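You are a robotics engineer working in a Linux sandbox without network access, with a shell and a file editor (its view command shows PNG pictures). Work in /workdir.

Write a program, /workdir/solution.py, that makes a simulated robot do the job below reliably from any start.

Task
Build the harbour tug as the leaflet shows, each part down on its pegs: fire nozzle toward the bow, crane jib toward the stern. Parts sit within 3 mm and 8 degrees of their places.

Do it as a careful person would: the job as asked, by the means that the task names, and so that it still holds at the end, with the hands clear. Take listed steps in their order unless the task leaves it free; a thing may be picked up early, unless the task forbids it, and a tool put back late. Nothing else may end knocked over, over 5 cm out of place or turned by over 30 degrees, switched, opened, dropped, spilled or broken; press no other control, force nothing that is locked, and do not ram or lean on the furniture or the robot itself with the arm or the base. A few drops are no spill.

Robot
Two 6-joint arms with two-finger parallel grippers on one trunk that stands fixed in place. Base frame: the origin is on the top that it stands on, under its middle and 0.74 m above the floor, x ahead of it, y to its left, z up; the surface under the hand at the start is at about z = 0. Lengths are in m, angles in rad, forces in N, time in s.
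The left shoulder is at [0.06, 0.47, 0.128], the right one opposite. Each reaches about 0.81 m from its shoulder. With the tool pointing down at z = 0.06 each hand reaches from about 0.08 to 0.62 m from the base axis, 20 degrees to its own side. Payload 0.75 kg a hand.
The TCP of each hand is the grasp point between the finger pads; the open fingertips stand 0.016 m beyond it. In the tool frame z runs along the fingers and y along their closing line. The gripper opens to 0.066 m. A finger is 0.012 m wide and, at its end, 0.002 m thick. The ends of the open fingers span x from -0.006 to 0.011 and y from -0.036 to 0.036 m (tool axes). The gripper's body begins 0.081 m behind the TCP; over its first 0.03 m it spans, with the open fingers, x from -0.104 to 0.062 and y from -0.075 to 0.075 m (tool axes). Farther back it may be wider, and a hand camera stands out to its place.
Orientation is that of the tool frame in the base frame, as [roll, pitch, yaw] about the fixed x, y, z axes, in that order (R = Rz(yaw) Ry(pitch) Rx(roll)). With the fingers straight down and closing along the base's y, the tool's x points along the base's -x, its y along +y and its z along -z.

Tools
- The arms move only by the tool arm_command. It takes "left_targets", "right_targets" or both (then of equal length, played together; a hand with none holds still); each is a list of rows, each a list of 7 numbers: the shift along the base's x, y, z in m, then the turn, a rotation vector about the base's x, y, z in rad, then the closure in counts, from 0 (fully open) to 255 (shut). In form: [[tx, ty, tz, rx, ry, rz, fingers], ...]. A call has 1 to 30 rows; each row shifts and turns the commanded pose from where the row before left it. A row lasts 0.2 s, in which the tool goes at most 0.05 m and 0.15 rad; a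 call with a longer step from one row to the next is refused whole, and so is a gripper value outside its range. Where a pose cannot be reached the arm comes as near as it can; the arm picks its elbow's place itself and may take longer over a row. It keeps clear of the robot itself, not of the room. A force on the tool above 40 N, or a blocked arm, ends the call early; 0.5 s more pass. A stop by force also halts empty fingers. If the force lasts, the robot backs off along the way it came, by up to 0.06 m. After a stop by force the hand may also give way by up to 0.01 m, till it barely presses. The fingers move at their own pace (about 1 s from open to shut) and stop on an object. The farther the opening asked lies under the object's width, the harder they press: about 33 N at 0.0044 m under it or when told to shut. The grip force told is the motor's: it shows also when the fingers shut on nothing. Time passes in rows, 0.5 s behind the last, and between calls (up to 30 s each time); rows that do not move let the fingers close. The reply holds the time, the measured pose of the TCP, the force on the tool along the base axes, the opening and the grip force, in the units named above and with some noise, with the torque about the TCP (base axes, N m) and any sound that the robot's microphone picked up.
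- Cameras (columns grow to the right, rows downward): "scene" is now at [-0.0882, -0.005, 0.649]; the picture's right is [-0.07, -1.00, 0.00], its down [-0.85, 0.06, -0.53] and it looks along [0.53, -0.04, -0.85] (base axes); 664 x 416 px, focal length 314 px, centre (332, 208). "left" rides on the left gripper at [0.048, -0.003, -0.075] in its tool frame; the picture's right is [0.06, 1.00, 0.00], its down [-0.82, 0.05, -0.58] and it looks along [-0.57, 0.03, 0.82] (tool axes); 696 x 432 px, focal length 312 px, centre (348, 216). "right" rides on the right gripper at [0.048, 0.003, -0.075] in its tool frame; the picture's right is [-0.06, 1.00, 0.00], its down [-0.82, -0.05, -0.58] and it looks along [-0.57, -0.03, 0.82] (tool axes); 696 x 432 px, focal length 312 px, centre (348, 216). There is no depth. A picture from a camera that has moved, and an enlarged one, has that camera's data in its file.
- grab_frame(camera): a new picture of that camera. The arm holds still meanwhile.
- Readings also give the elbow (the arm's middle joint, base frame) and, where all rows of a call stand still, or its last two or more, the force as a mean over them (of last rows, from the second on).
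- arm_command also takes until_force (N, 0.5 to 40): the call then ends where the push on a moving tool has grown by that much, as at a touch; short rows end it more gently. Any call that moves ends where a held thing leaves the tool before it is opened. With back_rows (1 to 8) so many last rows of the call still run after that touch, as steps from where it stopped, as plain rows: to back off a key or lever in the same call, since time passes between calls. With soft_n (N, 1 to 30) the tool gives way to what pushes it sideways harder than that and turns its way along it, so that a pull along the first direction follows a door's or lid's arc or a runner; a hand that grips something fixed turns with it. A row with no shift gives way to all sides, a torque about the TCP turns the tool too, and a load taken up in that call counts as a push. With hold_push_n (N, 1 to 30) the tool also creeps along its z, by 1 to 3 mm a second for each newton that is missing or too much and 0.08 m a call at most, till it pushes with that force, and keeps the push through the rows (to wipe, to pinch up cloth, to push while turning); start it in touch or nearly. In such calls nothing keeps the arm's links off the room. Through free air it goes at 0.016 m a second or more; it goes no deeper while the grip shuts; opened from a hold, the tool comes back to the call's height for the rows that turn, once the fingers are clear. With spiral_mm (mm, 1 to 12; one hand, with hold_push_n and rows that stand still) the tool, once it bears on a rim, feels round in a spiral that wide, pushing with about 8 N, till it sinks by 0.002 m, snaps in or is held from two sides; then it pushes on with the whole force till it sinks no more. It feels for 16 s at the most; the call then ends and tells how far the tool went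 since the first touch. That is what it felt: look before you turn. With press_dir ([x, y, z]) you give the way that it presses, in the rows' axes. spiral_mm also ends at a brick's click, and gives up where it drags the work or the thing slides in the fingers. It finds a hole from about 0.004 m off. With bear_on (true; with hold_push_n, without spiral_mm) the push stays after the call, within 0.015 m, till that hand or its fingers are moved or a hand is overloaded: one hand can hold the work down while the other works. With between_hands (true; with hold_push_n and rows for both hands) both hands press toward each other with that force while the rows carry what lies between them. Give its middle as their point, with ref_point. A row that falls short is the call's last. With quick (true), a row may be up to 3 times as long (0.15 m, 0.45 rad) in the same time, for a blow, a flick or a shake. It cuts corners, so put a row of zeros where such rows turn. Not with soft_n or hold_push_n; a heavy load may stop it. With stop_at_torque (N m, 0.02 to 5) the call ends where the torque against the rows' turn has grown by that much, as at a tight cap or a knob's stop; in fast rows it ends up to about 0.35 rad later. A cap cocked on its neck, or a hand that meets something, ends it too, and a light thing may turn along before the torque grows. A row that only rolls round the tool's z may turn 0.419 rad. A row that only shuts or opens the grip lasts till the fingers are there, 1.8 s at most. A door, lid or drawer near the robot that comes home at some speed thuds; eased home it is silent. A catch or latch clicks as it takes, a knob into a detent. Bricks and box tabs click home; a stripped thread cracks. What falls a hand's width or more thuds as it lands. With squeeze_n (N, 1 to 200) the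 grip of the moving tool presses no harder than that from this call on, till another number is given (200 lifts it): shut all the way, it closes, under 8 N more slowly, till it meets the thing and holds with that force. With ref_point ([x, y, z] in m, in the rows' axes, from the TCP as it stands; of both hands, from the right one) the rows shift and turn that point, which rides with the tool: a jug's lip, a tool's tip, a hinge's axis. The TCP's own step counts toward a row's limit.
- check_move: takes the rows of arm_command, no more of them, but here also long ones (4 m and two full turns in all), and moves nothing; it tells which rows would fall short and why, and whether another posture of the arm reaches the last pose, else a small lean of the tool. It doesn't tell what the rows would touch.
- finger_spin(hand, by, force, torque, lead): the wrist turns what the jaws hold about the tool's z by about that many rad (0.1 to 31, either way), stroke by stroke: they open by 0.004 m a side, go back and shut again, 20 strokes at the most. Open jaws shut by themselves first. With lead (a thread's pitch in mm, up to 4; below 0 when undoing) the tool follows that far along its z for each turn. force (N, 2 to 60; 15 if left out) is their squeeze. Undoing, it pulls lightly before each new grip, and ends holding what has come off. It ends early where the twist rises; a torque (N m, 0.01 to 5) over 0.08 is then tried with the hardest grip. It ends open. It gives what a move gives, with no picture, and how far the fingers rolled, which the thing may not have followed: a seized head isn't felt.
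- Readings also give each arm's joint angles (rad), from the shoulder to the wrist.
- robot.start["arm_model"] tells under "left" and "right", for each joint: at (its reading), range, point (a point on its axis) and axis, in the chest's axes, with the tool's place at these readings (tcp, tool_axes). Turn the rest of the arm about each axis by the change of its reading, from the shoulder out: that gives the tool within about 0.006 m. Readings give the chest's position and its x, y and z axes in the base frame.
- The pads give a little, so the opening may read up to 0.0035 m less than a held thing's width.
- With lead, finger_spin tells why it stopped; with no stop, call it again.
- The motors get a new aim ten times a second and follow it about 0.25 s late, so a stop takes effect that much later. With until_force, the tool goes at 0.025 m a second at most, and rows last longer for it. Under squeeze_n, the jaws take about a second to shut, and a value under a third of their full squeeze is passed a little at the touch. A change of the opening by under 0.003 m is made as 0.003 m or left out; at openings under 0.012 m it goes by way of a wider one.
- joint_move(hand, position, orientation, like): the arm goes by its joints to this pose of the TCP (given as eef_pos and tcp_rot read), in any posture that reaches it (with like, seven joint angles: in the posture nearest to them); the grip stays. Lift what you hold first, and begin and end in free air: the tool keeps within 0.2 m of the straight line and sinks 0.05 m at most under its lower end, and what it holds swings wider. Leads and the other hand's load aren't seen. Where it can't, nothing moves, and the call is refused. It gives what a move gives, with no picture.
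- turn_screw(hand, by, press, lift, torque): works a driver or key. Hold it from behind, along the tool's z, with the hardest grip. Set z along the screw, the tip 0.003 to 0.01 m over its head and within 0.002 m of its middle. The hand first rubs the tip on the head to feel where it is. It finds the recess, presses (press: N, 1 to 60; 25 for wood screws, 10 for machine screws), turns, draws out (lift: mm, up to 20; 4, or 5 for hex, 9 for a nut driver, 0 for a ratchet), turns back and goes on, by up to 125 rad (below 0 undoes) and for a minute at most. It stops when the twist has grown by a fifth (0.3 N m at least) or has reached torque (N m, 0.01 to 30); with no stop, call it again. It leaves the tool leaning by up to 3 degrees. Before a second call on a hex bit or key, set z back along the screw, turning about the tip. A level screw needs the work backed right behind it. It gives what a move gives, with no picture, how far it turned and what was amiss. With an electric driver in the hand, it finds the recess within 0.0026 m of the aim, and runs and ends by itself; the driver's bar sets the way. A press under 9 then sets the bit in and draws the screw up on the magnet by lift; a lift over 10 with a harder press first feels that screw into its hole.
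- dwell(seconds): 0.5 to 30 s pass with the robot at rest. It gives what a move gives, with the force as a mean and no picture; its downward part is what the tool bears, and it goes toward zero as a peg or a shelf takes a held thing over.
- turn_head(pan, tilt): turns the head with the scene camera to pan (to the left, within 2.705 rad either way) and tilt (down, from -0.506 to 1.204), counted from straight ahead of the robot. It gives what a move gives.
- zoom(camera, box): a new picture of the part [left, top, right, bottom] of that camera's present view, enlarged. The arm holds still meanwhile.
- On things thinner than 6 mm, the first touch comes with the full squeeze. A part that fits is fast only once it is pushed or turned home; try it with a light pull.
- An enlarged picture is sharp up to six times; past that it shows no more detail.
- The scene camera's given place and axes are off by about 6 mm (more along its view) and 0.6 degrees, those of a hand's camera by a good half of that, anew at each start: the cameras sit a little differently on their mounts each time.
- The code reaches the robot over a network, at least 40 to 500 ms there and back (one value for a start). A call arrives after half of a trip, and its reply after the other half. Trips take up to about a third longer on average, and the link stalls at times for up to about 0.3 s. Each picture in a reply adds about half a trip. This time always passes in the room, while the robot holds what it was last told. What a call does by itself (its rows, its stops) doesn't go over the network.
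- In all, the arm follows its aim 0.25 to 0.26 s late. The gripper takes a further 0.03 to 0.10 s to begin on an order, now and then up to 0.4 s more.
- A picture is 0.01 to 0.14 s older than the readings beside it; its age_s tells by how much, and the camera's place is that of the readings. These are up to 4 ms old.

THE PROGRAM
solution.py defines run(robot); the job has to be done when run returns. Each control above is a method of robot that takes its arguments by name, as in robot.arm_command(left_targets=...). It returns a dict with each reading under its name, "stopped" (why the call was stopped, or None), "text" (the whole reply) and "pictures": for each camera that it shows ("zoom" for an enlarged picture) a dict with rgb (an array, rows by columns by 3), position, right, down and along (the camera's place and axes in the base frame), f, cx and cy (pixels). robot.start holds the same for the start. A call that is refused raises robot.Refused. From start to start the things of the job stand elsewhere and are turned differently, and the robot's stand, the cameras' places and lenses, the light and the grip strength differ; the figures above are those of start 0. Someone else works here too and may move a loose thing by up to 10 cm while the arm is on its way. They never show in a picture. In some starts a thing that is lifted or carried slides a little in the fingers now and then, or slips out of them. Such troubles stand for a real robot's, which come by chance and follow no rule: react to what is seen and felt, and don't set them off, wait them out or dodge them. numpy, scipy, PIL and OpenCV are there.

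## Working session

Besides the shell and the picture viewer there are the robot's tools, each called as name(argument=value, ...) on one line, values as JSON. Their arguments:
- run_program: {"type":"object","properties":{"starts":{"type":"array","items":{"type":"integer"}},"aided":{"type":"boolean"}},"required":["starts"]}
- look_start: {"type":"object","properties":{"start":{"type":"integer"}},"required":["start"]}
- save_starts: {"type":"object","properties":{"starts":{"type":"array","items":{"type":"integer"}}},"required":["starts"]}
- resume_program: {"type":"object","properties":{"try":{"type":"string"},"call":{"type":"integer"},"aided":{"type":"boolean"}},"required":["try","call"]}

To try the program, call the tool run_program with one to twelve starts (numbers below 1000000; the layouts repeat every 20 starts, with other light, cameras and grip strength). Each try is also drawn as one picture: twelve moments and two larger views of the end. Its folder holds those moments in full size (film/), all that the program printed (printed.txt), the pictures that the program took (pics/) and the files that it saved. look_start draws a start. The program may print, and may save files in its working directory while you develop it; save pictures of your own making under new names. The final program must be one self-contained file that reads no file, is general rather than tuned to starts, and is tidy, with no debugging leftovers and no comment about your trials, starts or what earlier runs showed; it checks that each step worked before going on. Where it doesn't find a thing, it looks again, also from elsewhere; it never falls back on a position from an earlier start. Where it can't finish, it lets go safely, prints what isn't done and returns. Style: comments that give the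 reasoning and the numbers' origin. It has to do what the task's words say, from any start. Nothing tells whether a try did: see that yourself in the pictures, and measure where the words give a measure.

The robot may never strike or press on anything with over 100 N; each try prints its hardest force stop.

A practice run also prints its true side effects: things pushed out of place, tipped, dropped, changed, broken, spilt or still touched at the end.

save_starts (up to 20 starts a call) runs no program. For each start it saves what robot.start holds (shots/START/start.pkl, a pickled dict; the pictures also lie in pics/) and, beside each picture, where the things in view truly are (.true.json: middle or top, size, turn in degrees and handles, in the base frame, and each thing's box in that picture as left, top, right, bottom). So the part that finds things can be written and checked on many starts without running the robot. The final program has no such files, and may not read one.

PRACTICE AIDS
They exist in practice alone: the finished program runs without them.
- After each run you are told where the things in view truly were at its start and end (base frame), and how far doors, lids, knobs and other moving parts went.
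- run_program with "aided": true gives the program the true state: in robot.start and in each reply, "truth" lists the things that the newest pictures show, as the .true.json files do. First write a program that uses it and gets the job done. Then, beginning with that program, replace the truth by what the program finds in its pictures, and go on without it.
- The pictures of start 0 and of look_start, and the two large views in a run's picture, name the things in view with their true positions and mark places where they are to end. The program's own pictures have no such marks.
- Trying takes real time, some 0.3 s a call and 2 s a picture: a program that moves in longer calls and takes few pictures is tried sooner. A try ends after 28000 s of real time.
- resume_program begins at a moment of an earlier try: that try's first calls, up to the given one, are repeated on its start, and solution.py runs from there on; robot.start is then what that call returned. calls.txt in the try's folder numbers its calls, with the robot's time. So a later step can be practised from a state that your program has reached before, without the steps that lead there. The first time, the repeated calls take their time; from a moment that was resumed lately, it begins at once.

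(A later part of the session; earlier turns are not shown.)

View /tmp/a.png

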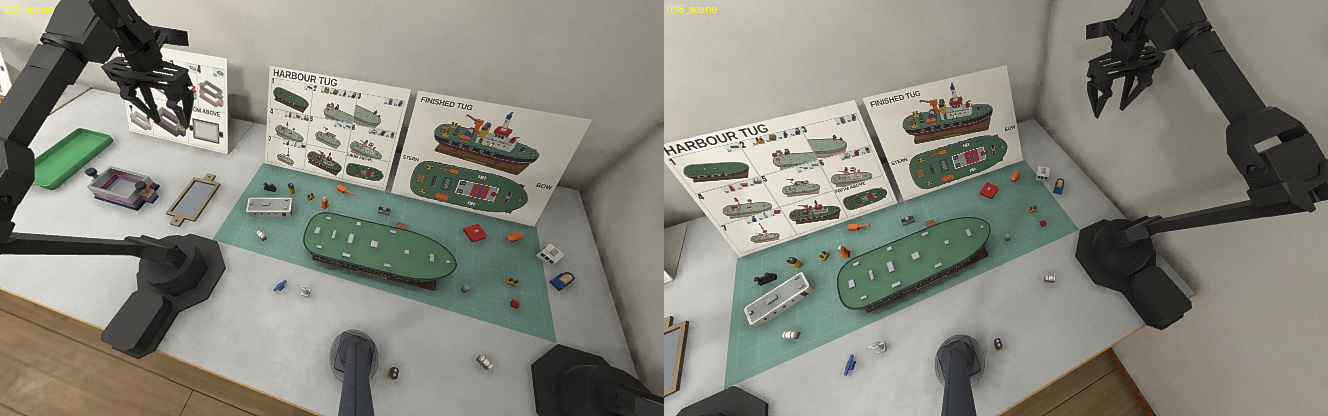

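```bash
cd /workdir; ls; wc -l src/*; cat build.sh; cat src/50_room*
```

```text
__pycache__
build.sh
dev
final.py
fits
old019
pics
py
rooms
runs
shots
solution.py
src
start0
tools
tug.py
    16 src/00_head.py
   260 src/10_geometry.py
     8 src/20_paint.py
   191 src/25_kit.py
   154 src/30_vision.py
    91 src/35_fit.py
    53 src/36_scan.py
   175 src/37_survey.py
   301 src/40_arm.py
    64 src/45_gauge.py
   126 src/50_room.py
   147 src/55_plan.py
   235 src/60_look.py
   255 src/70_build.py
  2076 total
#!/bin/bash
# tug.py: development build (lines marked #D are switched on); final.py: the same without them
cd /workdir
cat src/*.py | sed -E 's/^( *)#D /\1/' > tug.py
cat src/*.py | grep -vE '^ *#D ' > final.py

# --------------------------------------------------------------------------
# The room: what stands where, and the ways of a hand through it.
# --------------------------------------------------------------------------

@dataclasses.dataclass(eq=False)
class Part:
    """A loose part. Its pose is in the true frame, or in the tool's while it is held."""

    name: str
    pose: np.ndarray


class Room:
    """What is known of the things on the table, in the true frame."""

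    def __init__(self, gauge, arms):
        self.gauge, self.arms = gauge, arms
        # Until they are seen, the leaflets and the wall count as close by.
        self.cards = [upright(435, y, 0) for y in (-630, -210, 210, 630)]
        self.wall = -585
        self.loose = []
        self.built = {}    # for each step that is done, its part's pose on the hull

    def tug(self):
        """The deck's pegs and rail with all that is built in, as one shape."""
        pieces = HULL_PEGS + [(paint, carry(seat, rings)) for step, seat in self.built.items()
                              for paint, rings in SHAPES[step.name].pieces]
        return Shape(pieces + [RAIL], solids=len(pieces))

    def seat(self, step):
        """Where on the hull a step's part belongs."""
        return self.built.get(STEP_OF.get(step.support), np.eye(4)) @ pose(step.place)

    def fixtures(self):
        """All but the loose parts, as (shape, pose, the mm by which it may be off)."""
        hull = self.gauge.hull
        return [(HULL_BODY, hull, 0), (HULL, hull, 0), (ROBOT_BODY, np.eye(4), 3),
                *[(CARD, T, 5) for T in self.cards],
                *[(SHAPES[step.name], hull @ seat, 0) for step, seat in self.built.items()]]

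    def things(self, but=None):
        return self.fixtures() + [(SHAPES[part.name], part.pose, 1.5) for part in self.loose if part is not but]

    def space_round(self, points, radii, but=None):
        """The least distance from these balls to any thing, or 40 if it is more."""
        least = min(40, np.min(points[:, 1] - radii) - self.wall - 8)
        low, high = (points - radii[:, None]).min(0), (points + radii[:, None]).max(0)
        for shape, T, margin in self.things(but):
            middle = carry(T, shape.middle)
            if np.linalg.norm(middle - middle.clip(low, high)) < shape.radius + margin + max(least, 0):
                local = carry(inverse(T), points)
                near = (np.abs(local - shape.middle) - (shape.high - shape.middle)).max(1) - radii < least + margin
                if near.any():
                    least = min(least, np.min(shape.distance(local[near]) - radii[near]) - margin)
        return least

    def clearance(self, arm, T, gap, load=None, but=None):
        """How far the arm and its load keep from everything, with the tool at a pose.

        A point of the hand needs more room the farther it lies from the
        fingertips, as the hand's lean is only known to a few degrees.
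        """
        cloud = hand_cloud(round(gap))
        points, radii = carry(T, cloud), 0.05 * (TIP_REACH - cloud[:, 2])
        # A part may be seen up to 5 mm too low, and is gripped where it is seen.
        over_table = np.min(points[:, 2] - radii) + 5
        if load:
            points = np.vstack([points, carry(T @ load.pose, SHAPES[load.name].cloud)])
            radii = np.append(radii, np.zeros(len(points) - len(radii)))
        bend, elbow, wrist = arm.bones(T)
        links = np.vstack([bend, np.linspace(elbow, wrist, 10)])
        return min(over_table, self.space_round(points, radii, but),
                   self.space_round(links, np.full(len(links), LINK_RADIUS), but))

    def route(self, arm, goal, gap):
        """Poses that lead up, across and down to the goal, no higher than need be."""
        space = functools.partial(self.clearance, arm, gap=gap, load=arm.load)
        ends = np.array([arm.tool, goal])
        at_ends = np.array([space(T) for T in ends])
        low, high = sorted(ends[:, 2, 3])
        heights = [low + lift for lift in (30, 70, 120, 180) if low + lift < high - 20]
        heights += [high + lift for lift in (0, 20, 40, 70, 110, 160, 220)]
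        # A moving hand strays by up to 10 mm. Where it starts or ends closer to
        # something, it must gain room as it moves sideways. Ways are graded by that.
        berths, slacks, gains = np.array([(20, 2, 0.5), (10, 4, 0.5), (10, 4, 0.1)]).T
        best, best_grade = None, len(berths)
        for height, pull in sorted(itertools.product(heights, (0, 60, 140)), key=sum):
            way = [arm.eased(raised(T, max(0, height - T[2, 3])), pull) for T in ends] + [goal]
            steps = arm.steps(way, 14)
            meets = (np.arange(len(berths)) < best_grade) & all(arm.in_range(q, 0) for q in steps[3:])
            for q in steps[::5] + steps:
                if meets.any():
                    T = arm.true_pose(q)
                    gone = np.linalg.norm((ends - T)[:, :2, 3], axis=1)
                    meets &= space(T) >= np.minimum(berths, np.min(at_ends + np.outer(gains, gone), 1) - slacks)
            if meets.any():
                best, best_grade = way, meets.argmax()
                #D note('   route', arm.name, 'grade', best_grade, 'height', height, 'pull', pull)
            if best_grade == 0:
                break
        return best

    def go(self, arm, goal, gap=None, then=()):
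        """Takes the arm to the goal, unless there is no way there and to the poses after it."""
        for other in self.arms:
            if other is not arm and not arm.parked_at(goal):
                self.park(other)
        way = self.route(arm, goal, max(arm.gap, gap or 0))
        if way is None or arm.refusals(way + list(then), gap or arm.gap):
            #D note('   no way', arm.name, way is not None, tw(goal))
            return False
        # Each leg is a call of its own, as the arm would cut the corners.
        for T in way:
            if T is goal or apart(arm.tool, T, 8, 4):
                arm.move(T, gap=gap)
        return True

    def park(self, arm):
        if not arm.parked_at(arm.tool) and not self.go(arm, arm.rest):
            raise Mishap(f"the {arm.name} arm has no way back to its rest")

    def park_both(self):
        for arm in self.arms:
            self.park(arm)
```

```bash
cd /workdir; cat src/70_build*
```

```text
# --------------------------------------------------------------------------
# Building.
# --------------------------------------------------------------------------

class Builder:
    TRIES = 10    # at a step, before it is given up

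    def __init__(self, robot):
        self.arms = [Arm(robot, side) for side in ("left", "right")]
        head = Head(robot)
        self.gauge = Gauge(*self.arms, head)
        self.room = Room(self.gauge, self.arms)
        self.planner, self.look = Planner(self.room), Lookout(self.room, head)
        self.refused, self.upset, self.lost_near = robot.Refused, False, None

    def do(self, step):
        """Brings a step's part onto its pegs, by way of a stopover or two if need be."""
        for _ in range(3):
            self.advance(step)
            if step in self.room.built:
                return
        raise Impasse(f"the {step.name} comes no nearer to its place")

    def advance(self, step):
        """Brings a step's part onto its pegs, or to a place from where that can be done."""
        if not any(part.name == step.name for part in self.room.loose):
            self.look.search(self.lost_near)
        parts = [part for part in self.room.loose if part.name == step.name]
        if not parts:
            raise Impasse(f"the {step.name} is nowhere to be seen")
        # Of two alike, one that sits badly on the tug comes first.
        parts = [part for part in parts if part.pose[2, 3] > DECK_HEIGHT / 2] or parts
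        finishes = self.planner.finishes(step, but=parts[0])
        for pick in itertools.islice(self.planner.choices(parts, finishes), 40):
            arm, hold = pick.arm, pick.hold
            T = pick.part.pose @ pick.turn @ hold.tool
            if self.room.go(arm, T @ LOOK, min(FULL_GAP, hold.width + TO_TAKE), [T]):
                break
        else:
            raise Impasse(f"no hand can take the {step.name}")
        #D note('PICK', step.name, arm.name, 'cost', pick.cost, 'direct', pick.direct, 'width', hold.width, 'lean', tilt_of(hold.tool @ DOWN) / DEG, 'at', tw(pick.part.pose), 'q', arm.joints_for(T))
        try:
            self.take(pick)
            if pick.direct:
                self.build_in(arm, step)
            else:
                self.set_down(arm, finishes)
        except Mishap:
            self.planner.blame(pick)
            raise

    def take(self, pick):
        """Grips a part that the hand is looking at, and lifts it."""
        arm, part, hold = pick.arm, pick.part, pick.hold
        part.pose = part.pose @ pick.turn
        self.lost_near = part.pose[:3, 3]
        if not self.look.loose_part(arm, part):
            self.room.loose.remove(part)
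            raise Mishap(f"the {part.name} is no longer there")
        T = part.pose @ hold.tool
        if self.room.clearance(arm, raised(T, 1), arm.gap, but=part) < -0.5:
            raise Mishap(f"there is no room to grip the {part.name}")
        arm.move(T @ pose((0, 0, -24)), pace=15)
        # Each move misses by 1 to 2 mm, and the next makes up for what is steady in that.
        for _ in range(4):
            arm.move(T, pace=10)
            miss = np.linalg.norm((arm.tool - T)[:3, 3])
            #D note('   pick miss', (arm.tool - T)[:3, 3])
            if miss < 2.5:
                break
        if miss > 4:
            raise Mishap(f"the {arm.name} hand doesn't get down to the {part.name}")
        arm.grip(0)
        #D note('   grip gap', arm.gap, 'of', hold.width, tw(inverse(T) @ arm.tool))
        # The pads give by up to 3.5 mm.
        if not (8 if hold.skew else hold.width - 4.5) < arm.gap < hold.width + 1:
            raise Mishap(f"the fingers haven't got the {part.name} by its sides")
        # The fingers centre and square the part; along them it stays where it stood.
        held = inverse(hold.tool) @ upright(0, 0, 0, hold.skew)
        held[[0, 2], 3] = (inverse(arm.tool) @ part.pose)[[0, 2], 3]
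        self.room.loose.remove(part)
        arm.load, arm.load_quality = Part(part.name, held), 0.7
        arm.move(raised(T, 25), pace=8)
        self.look.load(arm)

    def set_down(self, arm, finishes):
        """Stands the held part on the table, where a hand can take it to build it in."""
        name = arm.load.name
        for _ in range(3):
            for T in itertools.islice(self.planner.stopovers(arm, finishes), 20):
                if self.room.go(arm, raised(T, 40), then=[T]):
                    break
            else:
                raise Impasse(f"there is no free place for the {name}")
            #D note('SET DOWN', name, tw(T @ arm.load.pose))
            planned = arm.load.pose
            # A part that can't be made out is set down as it was last seen.
            with contextlib.suppress(Mishap):
                self.look.load(arm)
            if not apart(planned, arm.load.pose, 8, 6):
                break
        T = raised(T, -carry(T @ arm.load.pose, SHAPES[name].corners)[:, 2].min())
        arm.move(raised(T, 8), pace=10)
        # The table's height is known to 3 mm, and the arm is soft.
        arm.move(raised(T, -3), pace=2.5, touch=True)
        place = arm.tool @ arm.load.pose
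        #D note('   down at', tw(place))
        self.room.loose.append(Part(name, upright(*place[:2, 3], 0, yaw_of(place))))
        self.let_go(arm, TO_TAKE)
        arm.move(arm.eased(arm.tool @ LOOK, 0), pace=15)

    def let_go(self, arm, room):
        """Eases the push, opens the fingers by so much and draws them clear of the surface."""
        T = arm.tool
        arm.move(raised(T, 0.5), touch=True)
        arm.load = None
        arm.grip(min(arm.gap + 1 + room, FULL_GAP))
        arm.move(raised(T, 12), pace=6)

    def build_in(self, arm, step):
        """Carries the held part over its pegs, sets it on them and checks it there."""
        T, turn = self.carry_over(arm, step)
        # The last tries feel about, as the pegs are hidden under the part.
        for nudge in ((0, 0), (0, 0), (0, 1.2), (0, -1.2), (1.2, 0), (-1.2, 0)):
            arm.move(raised(T, HOVER), pace=8)
            seat = self.aim(arm, step) @ turn
            #D note('   aim moved', tw(inverse(T) @ seat @ inverse(arm.load.pose)), 'q', arm.joints_for(T))
            planned, T = T, seat @ inverse(arm.load.pose)
            if (apart(planned, T, 8, 8) or not arm.reaches(T)
                    or self.room.clearance(arm, raised(T, 2), arm.gap + TO_LEAVE - 2) < -0.5):
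                T, turn = self.carry_over(arm, step)
            elif self.push_home(arm, seat @ pose((*nudge, 0))):
                break
        else:
            raise Mishap(f"the {step.name} doesn't go onto its pegs")
        self.let_go(arm, TO_LEAVE)
        arm.move(arm.eased(raised(arm.tool, HOVER), 0), pace=10)
        self.check(arm, step)

    def carry_over(self, arm, step):
        """Brings the held part above its pegs. Gives the tool's pose at the seat, and the part's turn."""
        for _, turn in self.planner.seatings(arm, step, inverse(arm.load.pose), arm.gap + 1):
            T = self.gauge.hull @ self.room.seat(step) @ turn @ inverse(arm.load.pose)
            if self.room.go(arm, arm.eased(raised(T, HOVER + 22), 0), then=[raised(T, HOVER), T]):
                return T, turn
        raise Mishap(f"the {step.name} can't be set in as it is held")

    def aim(self, arm, step):
        """Measures the held part and its seat in the same picture. Gives the seat (true frame)."""
        round_seat = carry(self.gauge.hull @ self.room.seat(step), grid((-30, 30), (-30, 30), 0))
        wide = arm.shoot()
        zoom = arm.zoom(np.vstack([carry(arm.tool @ arm.load.pose, SHAPES[step.name].corners), round_seat]), 1.1)
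        self.look.load(arm, zoom)
        return self.look.seat(arm, step, [wide, zoom])

    def push_home(self, arm, seat):
        """Lowers the held part onto its pegs, and says whether it went all the way down.

        The pegs' bevels guide a part that is up to 1.5 mm off, and a move
        misses by about 1 mm. A part that lands on the pegs is tried again.
        """
        T = seat @ inverse(arm.load.pose)
        for _ in range(2):
            for height in (PEG_HEIGHT + 13, PEG_HEIGHT + 5):
                arm.move(raised(T, height), pace=5)
                #D note('   stage', height, tw(inverse(raised(seat, height)) @ arm.tool @ arm.load.pose))
            # The arm gives by about 1 mm a newton, and a part needs up to 10 N.
            for depth, stuck in ((2, PEG_HEIGHT - 0.5), (3, PEG_HEIGHT - 2), (7, PEG_HEIGHT - 2), (12, 0)):
                arm.move(raised(T, -depth), pace=3, touch=True)
                height = (inverse(seat) @ arm.tool @ arm.load.pose)[2, 3]
                #D note('   pushed', depth, tw(inverse(seat) @ arm.tool @ arm.load.pose))
                if not 0.8 < height < stuck:
                    break
            if height < 2:
                # It may have slid up the fingers instead of down the pegs.
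                self.look.load(arm)
                #D note('   seen', tw(inverse(seat) @ arm.tool @ arm.load.pose))
                return (inverse(seat) @ arm.tool @ arm.load.pose)[2, 3] < 2
        return False

    def check(self, arm, step):
        """Looks at a part that has been let go, and notes it as built if it sits in its place."""
        shape, seat = SHAPES[step.name], self.gauge.hull @ self.room.seat(step)
        # Until that is seen, it counts as a loose part, which would be set in anew.
        part = Part(step.name, seat)
        self.room.loose.append(part)
        pictures = [arm.shoot(), arm.zoom(carry(seat, shape.corners), 1.8)]
        seat = self.look.seat(arm, step, pictures, [(shape, seat)])
        fit = self.look.built_part(arm, pictures[1], step.name, seat, spread((0.5, 0.5, 1.5), (1.5, 1.5, 3)))
        off = inverse(seat) @ arm.camera @ fit.T
        #D note('CHECK', step.name, 'q', fit.quality, tw(off))
        # The task allows 3 mm and 8 degrees.
        if fit.quality < self.look.SURE or apart(off, np.eye(4), 2.5, 6):
            raise Mishap(f"the {step.name} doesn't sit in its place")
        self.room.loose.remove(part)
        yaw = 0 if step.name == "capstan" else yaw_of(off)
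        self.room.built[step] = self.room.seat(step) @ upright(*off[:2, 3].clip(-0.3, 0.3), 0, yaw)

    def recover(self):
        """Frees both hands after a mishap."""
        for arm in self.arms:
            if arm.adrift or arm.load or not arm.parked_at(arm.tool):
                arm.grip(0 if arm.load else min(FULL_GAP, arm.gap + TO_TAKE))
                if arm.load and arm.gap < 5:
                    self.lost_near, arm.load = arm.tool[:3, 3], None
                    #D note('LOST near', self.lost_near)
                arm.move(arm.eased(raised(arm.tool, 35), 0), pace=8)
                if arm.adrift:
                    arm.anchor()
        if self.look.lost_hull:
            self.look.find_hull()
        for arm in self.arms:
            if arm.load:
                step = next(step for step in LEAFLET if step not in self.room.built)
                self.set_down(arm, self.planner.finishes(step))

    def persist(self, action, *arguments):
        """Repeats an action till it goes through, tidying up after each mishap. Says whether it did."""
        impasses = 0
        for _ in range(self.TRIES):
            try:
                if self.upset:
                    self.recover()
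                self.upset = False
                action(*arguments)
                return True
            except (Mishap, self.refused) as mishap:
                #D note('MISHAP', mishap)
                print(f"Setback: {mishap}.")
                self.upset, impasses = True, impasses + isinstance(mishap, Impasse)
                if impasses == 2:
                    break
        return False

    def build(self):
        """Gauges both arms on the hull, finds everything else and follows the leaflet."""
        look = self.look
        stages = [*[(arm.anchor,) for arm in self.arms], (look.find_hull,),
                  *[(look.calibrate, arm) for arm in self.arms],
                  (look.find_hull,), (look.find_furniture,), (look.search,),
                  #D (lambda: keep('room', hull=self.gauge.hull, cards=self.room.cards, wall=self.room.wall, loose=[(p.name, p.pose) for p in self.room.loose], state=self.gauge.state.copy()) or note('missing', look.missing()),),
                  *[(self.do, step) for step in LEAFLET]]
        for stage in stages:
            if not self.persist(*stage):
                break
        look.lost_hull = False
        self.persist(self.room.park_both)


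def run(robot):
    builder = Builder(robot)
    builder.build()
    left = [step.name for step in LEAFLET if step not in builder.room.built]
    print("Not built in: " + ", ".join(left) + "." if left else "The tug is built.")
```

```bash
cd /workdir; cat src/00_head.py src/10_geometry.py src/20_paint.py src/25_kit.py
```

```text
"""Builds the harbour tug: twenty parts, each found, picked up and set on its pegs."""

import collections
import contextlib
import copy
import dataclasses
import functools
import itertools
import math
import re

import cv2
import numpy as np
from scipy.spatial.transform import Rotation
#D from devlog import note, tw, keep

# --------------------------------------------------------------------------
# Rigid motions. Lengths are in mm throughout; only the robot's calls use m.
# --------------------------------------------------------------------------

UP = np.array([0.0, 0.0, 1.0])
DEG = math.pi / 180


def pose(place=(0, 0, 0), turn=None):
    T = np.eye(4)
    T[:3, 3] = place
    if turn is not None:
        T[:3, :3] = turn
    return T


def rotation(vector):
    return cv2.Rodrigues(np.array(vector, float))[0]


def rotation_vector(R):
    return Rotation.from_matrix(R).as_rotvec()


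def upright(x, y, z, yaw=0.0):
    return pose((x, y, z), rotation((0, 0, yaw)))


def raised(T, height):
    return pose((0, 0, height)) @ T


def inverse(T):
    return pose(-T[:3, :3].T @ T[:3, 3], T[:3, :3].T)


def carry(T, points):
    return np.asarray(points) @ T[:3, :3].T + T[:3, 3]


def twist(step):
    """The pose for a shift and a rotation vector."""
    return pose(step[:3], rotation(step[3:]))


def untwist(T):
    return np.concatenate([T[:3, 3], rotation_vector(T[:3, :3])])


def yaw_of(T):
    return math.atan2(T[1, 0] - T[0, 1], T[0, 0] + T[1, 1])


def tilt_of(T):
    return math.acos(np.clip(T[2, 2], -1, 1))


def wrap(angle):
    return (angle + math.pi) % (2 * math.pi) - math.pi


def unit(v):
    v = np.asarray(v, float)
    return v / np.maximum(np.linalg.norm(v, axis=-1, keepdims=True), 1e-12)


def apart(A, B, mm, degrees):
    """Whether two poses differ by more than so much."""
    step = untwist(inverse(A) @ B)
    return np.linalg.norm(step[:3]) > mm or np.linalg.norm(step[3:]) > degrees * DEG


def spread(mm, degrees):
    """Covariance of a pose from its standard deviations (one, or one an axis)."""
    sigma = np.concatenate([np.ones(3) * mm, np.ones(3) * DEG * np.array(degrees)])
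    return np.diag(sigma ** 2)


def adjoint(T):
    """Takes a small twist from the frame that T carries into the outer one."""
    A = np.zeros((6, 6))
    A[:3, :3] = A[3:, 3:] = T[:3, :3]
    A[:3, 3:] = np.cross(T[:3, 3], T[:3, :3].T).T
    return A


# --------------------------------------------------------------------------
# Shapes: every piece is a skin over a stack of rings.
# --------------------------------------------------------------------------

def rounded(length, width, radius, z):
    """A level ring: a rectangle whose corners are arcs of four facets."""
    if radius == 0:
        return np.array([[sx * length / 2, sy * width / 2, z]
                         for sx, sy in ((1, 1), (-1, 1), (-1, -1), (1, -1))])
    return np.array([
        [sx * (length / 2 - radius) + radius * math.cos(a),
         sy * (width / 2 - radius) + radius * math.sin(a), z]
        for k, (sx, sy) in enumerate(((1, 1), (-1, 1), (-1, -1), (1, -1)))
        for a in (k + np.arange(5) / 4) * math.pi / 2])


def loft(paint, rings, at=(0, 0, 0)):
    """Rings are (length, width, corner radius, z), from the bottom up."""
    return paint, np.array([rounded(*ring) for ring in rings]) + at


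def block(paint, length, width, z0, z1, radius=0, bevel=0, at=(0, 0, 0)):
    rings = [(length, width, radius, z0), (length, width, radius, z1 - bevel)]
    if bevel:
        rings.append((length - 2 * bevel, width - 2 * bevel,
                      radius and max(radius - bevel, 0.2), z1))
    return loft(paint, rings, at)


def lathe(paint, profile, at=(0, 0, 0), axis=(0, 0, 1), facets=16):
    """A turned piece; the profile is (radius, distance along the axis)."""
    axis = unit(axis)
    u = unit(np.cross((0, 1, 0) if abs(axis[1]) < 0.9 else (0, 0, 1), axis))
    angles = np.arange(facets)[:, None] * 2 * math.pi / facets
    circle = np.cos(angles) * u + np.sin(angles) * np.cross(axis, u)
    return paint, np.array([r * circle + h * axis + at for r, h in profile])


class Shape:
    """The edges, faces and convex solids of a list of (paint, rings) pieces.

    With `solids`, only so many of the first pieces hide what is behind them.
    """

    def __init__(self, pieces, solids=None):
        self.pieces = pieces
        ends, sides, quads, normals, paints = [], [], [], [], []
        self.solids = []
        first = 0
        for number, (paint, rings) in enumerate(pieces):
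            levels, n = rings.shape[:2]
            ahead = np.roll(rings, -1, axis=1)
            walls = np.stack([rings[:-1], ahead[:-1], ahead[1:], rings[1:]], 2)
            # Each cap is a fan of triangles, kept as quads with a double corner.
            low, high = (np.broadcast_to(r.mean(0), r.shape) for r in rings[[0, -1]])
            faces = np.concatenate([np.stack([low, low, ahead[0], rings[0]], 1)[None], walls,
                                    np.stack([rings[-1], ahead[-1], high, high], 1)[None]])
            normal = unit(np.cross(faces[:, :, 2] - faces[:, :, 0], faces[:, :, 3] - faces[:, :, 1]))
            index = first + np.arange((levels + 1) * n).reshape(levels + 1, n)
            ends += [np.stack([rings, ahead], 2), np.stack([rings[:-1], rings[1:]], 2)]
            sides += [np.stack([index[:-1], index[1:]], 2),
                      np.stack([np.roll(index, 1, axis=1), index], 2)[1:-1]]
            quads.append(faces.reshape(-1, 4, 3))
            normals.append(normal.reshape(-1, 3))
            paints += [PAINT_INDEX[paint]] * index.size
            first += index.size
            if solids is None or number < solids:
                self._cut_into_solids(rings, faces, normal)
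        self.ends = np.concatenate([e.reshape(-1, 2, 3) for e in ends])
        self.sides = np.concatenate([s.reshape(-1, 2) for s in sides])
        self.quads = np.concatenate(quads)
        self.normals = np.concatenate(normals)
        self.paints = np.array(paints)
        self.middles = self.quads.mean(1)
        a, b = self.sides.T
        self.convex = np.sum((self.middles[b] - self.middles[a]) * self.normals[a], 1) < 1e-6
        # Facets of a round piece meet at 22.5 degrees and are shaded smoothly.
        self.sharp = np.sum(self.normals[a] * self.normals[b], 1) < math.cos(27 * DEG)
        self.narrow = np.linalg.norm(self.quads[:, 3] - self.quads[:, 0], axis=1) < 1.2
        self.corners = np.concatenate([rings.reshape(-1, 3) for _, rings in pieces])
        self.low, self.high = self.corners.min(0), self.corners.max(0)
        self.middle = (self.low + self.high) / 2
        self.radius = np.linalg.norm(self.corners - self.middle, axis=1).max()

    def _cut_into_solids(self, rings, faces, normal):
        """Cuts a piece at its waists, so that each length of it is convex."""
        middle = faces[:, 0].mean(1)
        waists = [k for k in range(1, len(rings) - 1)
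                  if (middle[k + 1] - middle[k]) @ normal[k, 0] > 1e-6]
        cuts = [0] + waists + [len(rings) - 1]
        for lo, hi in zip(cuts, cuts[1:]):
            n = np.concatenate([normal[lo + 1:hi + 1].reshape(-1, 3), normal[[0, -1], 0]])
            points = rings[lo:hi + 1].reshape(-1, 3)
            centre = points.mean(0)
            self.solids.append((n, (points @ n.T).max(0), centre,
                                np.linalg.norm(points - centre, axis=1).max()))

    def hides(self, eye, points, margin=-0.05):
        """Which points lie behind or in this shape, grown by the margin.

        The default shrinks it a hair, so that it doesn't hide its own edges.
        """
        hidden = np.zeros(len(points), bool)
        rays = points - eye
        length = np.linalg.norm(rays, axis=1)
        for n, offset, centre, radius in self.solids:
            to = centre - eye
            along = np.minimum(rays @ to / length, length)
            miss = to @ to - 2 * along * (rays @ to) / length + along ** 2
            near = np.flatnonzero((miss < (radius + 2 * abs(margin)) ** 2) & ~hidden)
            if len(near):
                rate = rays[near] @ n.T
                rate[np.abs(rate) < 1e-9] = 1e-9
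                t = (offset + margin - n @ eye) / rate
                enter = np.where(rate < 0, t, 0).max(1)
                hidden[near] = enter < np.where(rate > 0, t, 1).min(1).clip(max=1)
        return hidden

    def distance(self, points):
        """How far outside the shape the points lie, at least."""
        return np.min([(points @ n.T - offset).max(1) for n, offset, _, _ in self.solids], 0)

    def cloud(self):
        """Points all over the shape: 3 mm apart on a part, more on larger things."""
        spacing = max(3, self.radius / 25)
        points = []
        for a, b, c, d in self.quads:
            s, t = (np.linspace(0, 1, 2 + int(np.linalg.norm(side, axis=1).max() / spacing))
                    for side in ((b - a, c - d), (d - a, c - b)))
            s, t = s[:, None], t[:, None, None]
            points.append(((1 - t) * (a + s * (b - a)) + t * (d + s * (c - d))).reshape(-1, 3))
        points = np.vstack(points)
        return points[np.unique((points / spacing * 1.5).round(), axis=0, return_index=True)[1]]

    def outline(self, eye, step):
        """Points, about a step apart, on the edges that face the eye.

        Gives the points, their edges, their places along these (0 to 1), the
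        face on the inner side of each, and whether they are on a silhouette.
        """
        front = np.sum((eye - self.middles) * self.normals, 1) > 0
        a, b = front[self.sides].T
        rim = (a != b) & self.convex
        # A bevel's faint inner edge would be drawn to the silhouette beside it.
        doubled = self.narrow & (np.bincount(self.sides[rim].ravel(), minlength=len(front)) > 0)
        edges = np.flatnonzero(rim | (a & b & self.sharp & ~doubled[self.sides].any(1)))
        span = self.ends[edges, 1] - self.ends[edges, 0]
        sight = unit(self.ends[edges, 0] - eye)
        seen = np.linalg.norm(np.cross(span, sight), axis=1)
        total = np.cumsum(seen)
        marks = np.arange(step / 2, total[-1], step)
        k = np.searchsorted(total, marks)
        share = 1 - (total[k] - marks) / seen[k]
        edge = edges[k]
        points = self.ends[edge, 0] + share[:, None] * span[k]
        face = np.where(a[edge], *self.sides[edge].T)
        return points, edge, share, face, rim[edge]

    def surface(self, eye, count):
        """About so many points, spread evenly over the faces that the eye sees."""
        q = self.quads
        area = np.linalg.norm(np.cross(q[:, 2] - q[:, 0], q[:, 3] - q[:, 1]), axis=1)
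        seen = area * np.sum(unit(eye - self.middles) * self.normals, 1).clip(min=0)
        total = np.cumsum(seen)
        k = np.arange(count) + 0.5
        face = np.searchsorted(total, k / count * total[-1])
        # The R2 low-discrepancy sequence, kept a little off the faces' borders.
        s, t = (0.1 + 0.8 * (k * c % 1)[:, None] for c in (0.7548777, 0.5698403))
        q = q[face]
        points = (1 - t) * ((1 - s) * q[:, 0] + s * q[:, 1]) + t * ((1 - s) * q[:, 3] + s * q[:, 2])
        return points, face



# The colour of each paint on a face that looks up, where the mat and the
# table together have a brightness of 155.
PAINTS = {
    "yellow": (150, 118, 38), "orange": (208, 102, 42), "red": (165, 42, 38), "blue": (48, 76, 118),
    "brown": (138, 96, 60), "tan": (172, 150, 105), "white": (210, 206, 200), "grey": (128, 130, 131),
    "black": (54, 55, 54), "peg": (163, 163, 165), "roofing": (153, 156, 153), "glass": (35, 55, 65)}
PAINT_INDEX = {name: k for k, name in enumerate(PAINTS)}
# --------------------------------------------------------------------------
# The kit, as measured in close-up pictures. Each part's origin is the middle
# of its underside, and its x points to the bow once it is built in.
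# --------------------------------------------------------------------------

PEG_HEIGHT = 7
DECK_HEIGHT = 66
BOTH = (1, -1)


def foot(paint, length, width, height=10):
    return block(paint, length, width, 0, height, 2, 0.6)


def peg(length, width, x=0, y=0, z=0):
    return block("peg", length, width, 0, PEG_HEIGHT, bevel=1.3, at=(x, y, z))


def hull_ring(inset, z):
    """The deck's border: two superelliptic ends joined by straight sides."""
    a = np.linspace(0, math.pi / 2, 17)
    c, s = np.cos(a).clip(min=0), np.sin(a)
    bow = np.c_[49.2 + (140.8 - inset) * c ** 0.829, (66.1 - inset) * s ** 1.143]
    stern = np.c_[-128.7 - (61.3 - inset) * c ** 0.747, (66.1 - inset) * s ** 0.747]
    port = np.vstack([bow, stern[::-1]])
    ring = np.vstack([port, port[-2:0:-1] * (1, -1)])
    return np.c_[ring, np.full(len(ring), z)]


HULL_PEGS = [peg(12, 18, -158), peg(7, 24, -114), peg(12, 26, -70), peg(11, 9, -60, 48),
             peg(19, 8, -70, -48), peg(16, 16, -10), peg(10, 10, 70), peg(9, 20, 130),
             *[peg(13, 6, -140, 44 * s) for s in BOTH], *[peg(16, 7, 30, 48 * s) for s in BOTH],
             lathe("peg", [(4, 0), (4, 5.7), (2.7, 7)], (168, 0, 0))]
RAIL = ("black", np.array([hull_ring(0, -2), hull_ring(0, 0.4), hull_ring(3.5, 0.4), hull_ring(3.5, 0)]))
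HULL = Shape(HULL_PEGS + [RAIL], solids=len(HULL_PEGS))

SHAPES = {name: Shape(pieces) for name, pieces in {
    "bollard": [
        foot("yellow", 22, 13),
        *[lathe("black", [(3.2, 9.5), (3.2, 18.2), (4.2, 18.8), (4.2, 19.1)], (6 * s, 0, 0)) for s in BOTH]],
    "deck hatch": [
        foot("brown", 26, 32, 12),
        *[block("black", 21, 0.6, 11, 12.05, at=(0, y, 0)) for y in (-9, -3, 3, 9)]],
    "towing post": [
        foot("black", 15, 38),
        *[lathe("black", [(4.5, 9.5), (4.5, 27)], (0, 11 * s, 0)) for s in BOTH],
        lathe("black", [(3, -19), (3, 19)], (0, 0, 20), (0, 1, 0))],
    "towing winch": [
        foot("blue", 28, 44),
        *[lathe("blue", [(12, 17), (12, 21)], (0, 0, 18), (0, s, 0)) for s in BOTH],
        lathe("tan", [(8.6, -17), (8.6, 17)], (0, 0, 18), (0, 1, 0))],
    "capstan": [
        lathe("grey", [(7.55, 0), (7.55, 11), (6, 12.1), (4.5, 15), (4.7, 18), (7.05, 19.9), (5, 21.9)], facets=24)],
    "anchor windlass": [
        foot("grey", 18, 36), block("grey", 14, 10, 9.5, 22.5, 2, 0.8),
        *[lathe("black", [(6, 5), (4, 9), (4, 13), (6, 17)], (0, 0, 16), (0, s, 0)) for s in BOTH]],
    "crane post": [
        foot("orange", 20, 16), block("orange", 16, 13, 9.5, 36, 3), peg(10, 7, z=36)],
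    "lifeboat": [
        foot("grey", 30, 16),
        loft("orange", [(32.3, 12, 4, 9.5), (46.3, 19.1, 9.2, 18.1), (32, 10, 4, 23.2)])],
    "life raft": [
        foot("grey", 26, 14),
        lathe("white", [(3.9, -13), (6.55, -11), (6.55, 11), (3.9, 13)], (0, 0, 15.1), (1, 0, 0)),
        *[lathe("red", [(6.65, -1), (6.65, 1)], (6 * s, 0, 15.1), (1, 0, 0)) for s in BOTH]],
    "deckhouse": [
        block("white", 130, 52, 0, 26, 5, 0.6), block("roofing", 120, 44, 25, 26.2),
        peg(22, 12, 10, 0, 26), peg(8, 6, 54, 0, 26), *[peg(10, 6, -50, 15 * s, 26) for s in BOTH],
        block("brown", 11.3, 52.3, 1.5, 22, at=(-44.4, 0, 0)),
        *[lathe("glass", [(3.2, -26.15), (3.2, 26.15)], (x, 0, 16), (0, 1, 0)) for x in (-20, 0, 20, 40)]],
    "crane jib": [
        foot("orange", 28.1, 15.1, 14),
        lathe("orange", [(3.05, 0), (2.1, 40.6)], (-11, 0, 10.5), (-1, 0, 0.29)),
        block("black", 2, 2, 14, 21, at=(-48.3, 0, 0))],
    "wheelhouse": [
        block("white", 42, 40, 0, 25, 3, 0.6), peg(20, 14, z=25),
        *[block("glass", 9.4, 40.3, 11.7, 22, at=(11.5 * k, 0, 0)) for k in (-1, 0, 1)],
        *[block("glass", 42.3, 9.4, 11.7, 22, at=(0, 11.5 * k, 0)) for k in (-1, 0, 1)]],
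    "fire nozzle": [
        foot("red", 15, 14, 12), lathe("red", [(4, 11), (4, 19), (2, 21)]),
        lathe("red", [(2.7, 0), (2.7, 10.8), (1.6, 17.8)], (0, 0, 18), (1, 0, 0.4))],
    "smoke stack": [
        block("yellow", 20, 15, 0, 26, 5), block("black", 20, 15, 26, 35, 5, 1.1),
        *[lathe("grey", [(2.6, 34), (2.6, 40)], (4 * s, 0, 0)) for s in BOTH]],
    "roof": [block("red", 50, 46, 0, 10, 5, 0.6), peg(10, 7, z=10)],
    "mast": [
        foot("white", 18, 18, 11), loft("white", [(13, 13, 2, 10.5), (12, 12, 2, 44)]), peg(6, 9, z=44),
        block("white", 3, 38, 36.3, 39), *[block("yellow", 3, 3, 39, 42, at=(0, 17 * s, 0)) for s in BOTH]],
    "radar": [foot("blue", 14, 16, 11), block("blue", 6, 38, 11.5, 16, 1, 0.5)],
}.items()}

# The leaflet's steps 2 to 7, part by part: what each stands on, and where on that.
Step = collections.namedtuple("Step", "name support place")
LEAFLET = [Step(*step) for step in (
    ("bollard", "hull", (-140, 44, 0)), ("bollard", "hull", (-140, -44, 0)),
    ("deck hatch", "hull", (-158, 0, 0)), ("towing post", "hull", (-114, 0, 0)),
    ("towing winch", "hull", (-70, 0, 0)),
    ("capstan", "hull", (168, 0, 0)), ("anchor windlass", "hull", (130, 0, 0)),
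    ("crane post", "hull", (-60, 48, 0)), ("lifeboat", "hull", (-70, -48, 0)),
    ("life raft", "hull", (30, 48, 0)), ("life raft", "hull", (30, -48, 0)),
    ("deckhouse", "hull", (30, 0, 0)), ("crane jib", "crane post", (0, 0, 36)),
    ("wheelhouse", "deckhouse", (10, 0, 26)), ("fire nozzle", "deckhouse", (54, 0, 26)),
    ("smoke stack", "deckhouse", (-50, 15, 26)), ("smoke stack", "deckhouse", (-50, -15, 26)),
    ("roof", "wheelhouse", (0, 0, 25)), ("mast", "roof", (0, 0, 10)), ("radar", "mast", (0, 0, 44)))]
STEP_OF = {step.name: step for step in LEAFLET}

# How high above its underside the fingertips take a part, and its width
# between them along x and y; None where something sticks out that way. They
# go low, so that a part can slide a good way before it leaves them.
GRIPS = {
    "bollard": (2, 22, 13), "deck hatch": (2, 26, 32), "towing post": (2, 15, 38), "towing winch": (2, 28, 44),
    "capstan": (2, None, 15), "anchor windlass": (2, 18, 36), "crane post": (14, 16, 13), "lifeboat": (3, None, 19),
    "life raft": (2, 26, 14), "deckhouse": (7, None, 52), "crane jib": (3, None, 15), "wheelhouse": (8, 42, 40),
    "fire nozzle": (2, None, 14), "smoke stack": (8, 20, 15), "roof": (2, 50, 46), "mast": (15, 13, None),
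    "radar": (2, 14, None)}

# These have a front and a back; the others look the same after a half turn.
ONE_WAY = {"deckhouse", "crane jib", "fire nozzle"}

# The leaflets are A3 cards that lean back; the origin is the middle of the foot.
CARD_WIDTH, CARD_HEIGHT, CARD_LEAN = 420, 297, 30 * DEG


def on_card(across, upward):
    return np.stack(np.broadcast_arrays(upward * math.sin(CARD_LEAN), across, upward * math.cos(CARD_LEAN)), -1)


def card_border(inset):
    share = np.linspace(0.03, 0.97, 14)
    return np.vstack([*(on_card((share - 0.5) * CARD_WIDTH, up) for up in (inset, CARD_HEIGHT - inset)),
                      *(on_card(s * (CARD_WIDTH / 2 - inset), share * CARD_HEIGHT) for s in BOTH)])


CARD = Shape([("white", np.array([
    [on_card(s * CARD_WIDTH / 2, up) + (back, 0, 0) for s, back in ((1, deep), (1, 0), (-1, 0), (-1, deep))]
    for up, deep in ((0, 150), (CARD_HEIGHT, 1))]))])

# What stands in the way of hands and eyes: the hull on its stand, and the
# robot's own post and arm bases.
HULL_BODY = Shape([("black", np.array([hull_ring(0, z)[::2] for z in (-DECK_HEIGHT, 0)])),
                   block("brown", 324, 104, -DECK_HEIGHT, 14 - DECK_HEIGHT)])
ROBOT_BODY = Shape([
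    lathe("black", [(52, 0), (52, 50), (42, 130)]), lathe("black", [(20, 0), (20, 430)], (0, 0, 100), (-0.25, 0, 1)),
    *[piece for s in BOTH for piece in (
        block("black", 204, 204, 0, 8, 84, at=(60, 470 * s, 0)),
        lathe("black", [(68, 0), (68, 80), (40, 150)], (60, 470 * s, 0)),
        block("black", 140, 108, 0, 60, at=(-80, 470 * s, 0)))]])

# The corners of the part of the table on which the kit is looked for.
TABLE = ((-70, -880), (640, 640))

TIP_REACH = 16    # from the TCP to the fingertips
TIP_X = 4         # the tips' middle lies this far to the camera's side
PADS = pose((TIP_X, 0, TIP_REACH - 4))    # the middle of the pads that grip


# Sections through a finger: its span in the tool's x, its inner and outer
# faces beyond half the opening, and the distance from the tip.
FINGER = [(-22, 24, 7, 28, 92), (-27, 29, 7, 28, 72), (-17.7, 17.9, 4.5, 22.5, 46), (-1, 9, -0.13, 1.42, 0)]


def finger_pieces(gap, sections):
    return [("black", np.array([
        [[x, s * (gap / 2 + y), TIP_REACH - back] for x, y in ((x1, y1), (x0, y1), (x0, y0), (x1, y0))[::s]]
        for x0, x1, y0, y1, back in sections])) for s in BOTH]


def fingertips(gap):
    """The last 46 mm of both fingers, which are true enough to be fitted."""
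    shape = Shape(finger_pieces(gap, FINGER[2:]))
    # The real fingers go on where this model is cut off: no edge shows there.
    cut = shape.ends[:, :, 2].max(1) < TIP_REACH - 45
    shape.sharp &= ~cut
    shape.convex &= ~cut
    return shape


@functools.lru_cache(maxsize=None)
def hand(gap):
    """The fingers, their rail, the camera, the box opposite it and the wrist."""
    return Shape(finger_pieces(gap, FINGER) + [
        block("black", 54, 154, -105, -74, at=(5, 0, 0)), block("black", 38, 24, -97, -72, at=(44, 0, 0)),
        block("black", 98, 60, -145, -95, at=(-71, 0, 0)), block("black", 74, 64, -215, -100, at=(-5, 0, 0))])


@functools.lru_cache(maxsize=None)
def hand_cloud(gap):
    """Points all over the hand, closest together on the fingertips."""
    return np.vstack([fingertips(gap).cloud, hand(gap).cloud[::2]])
```

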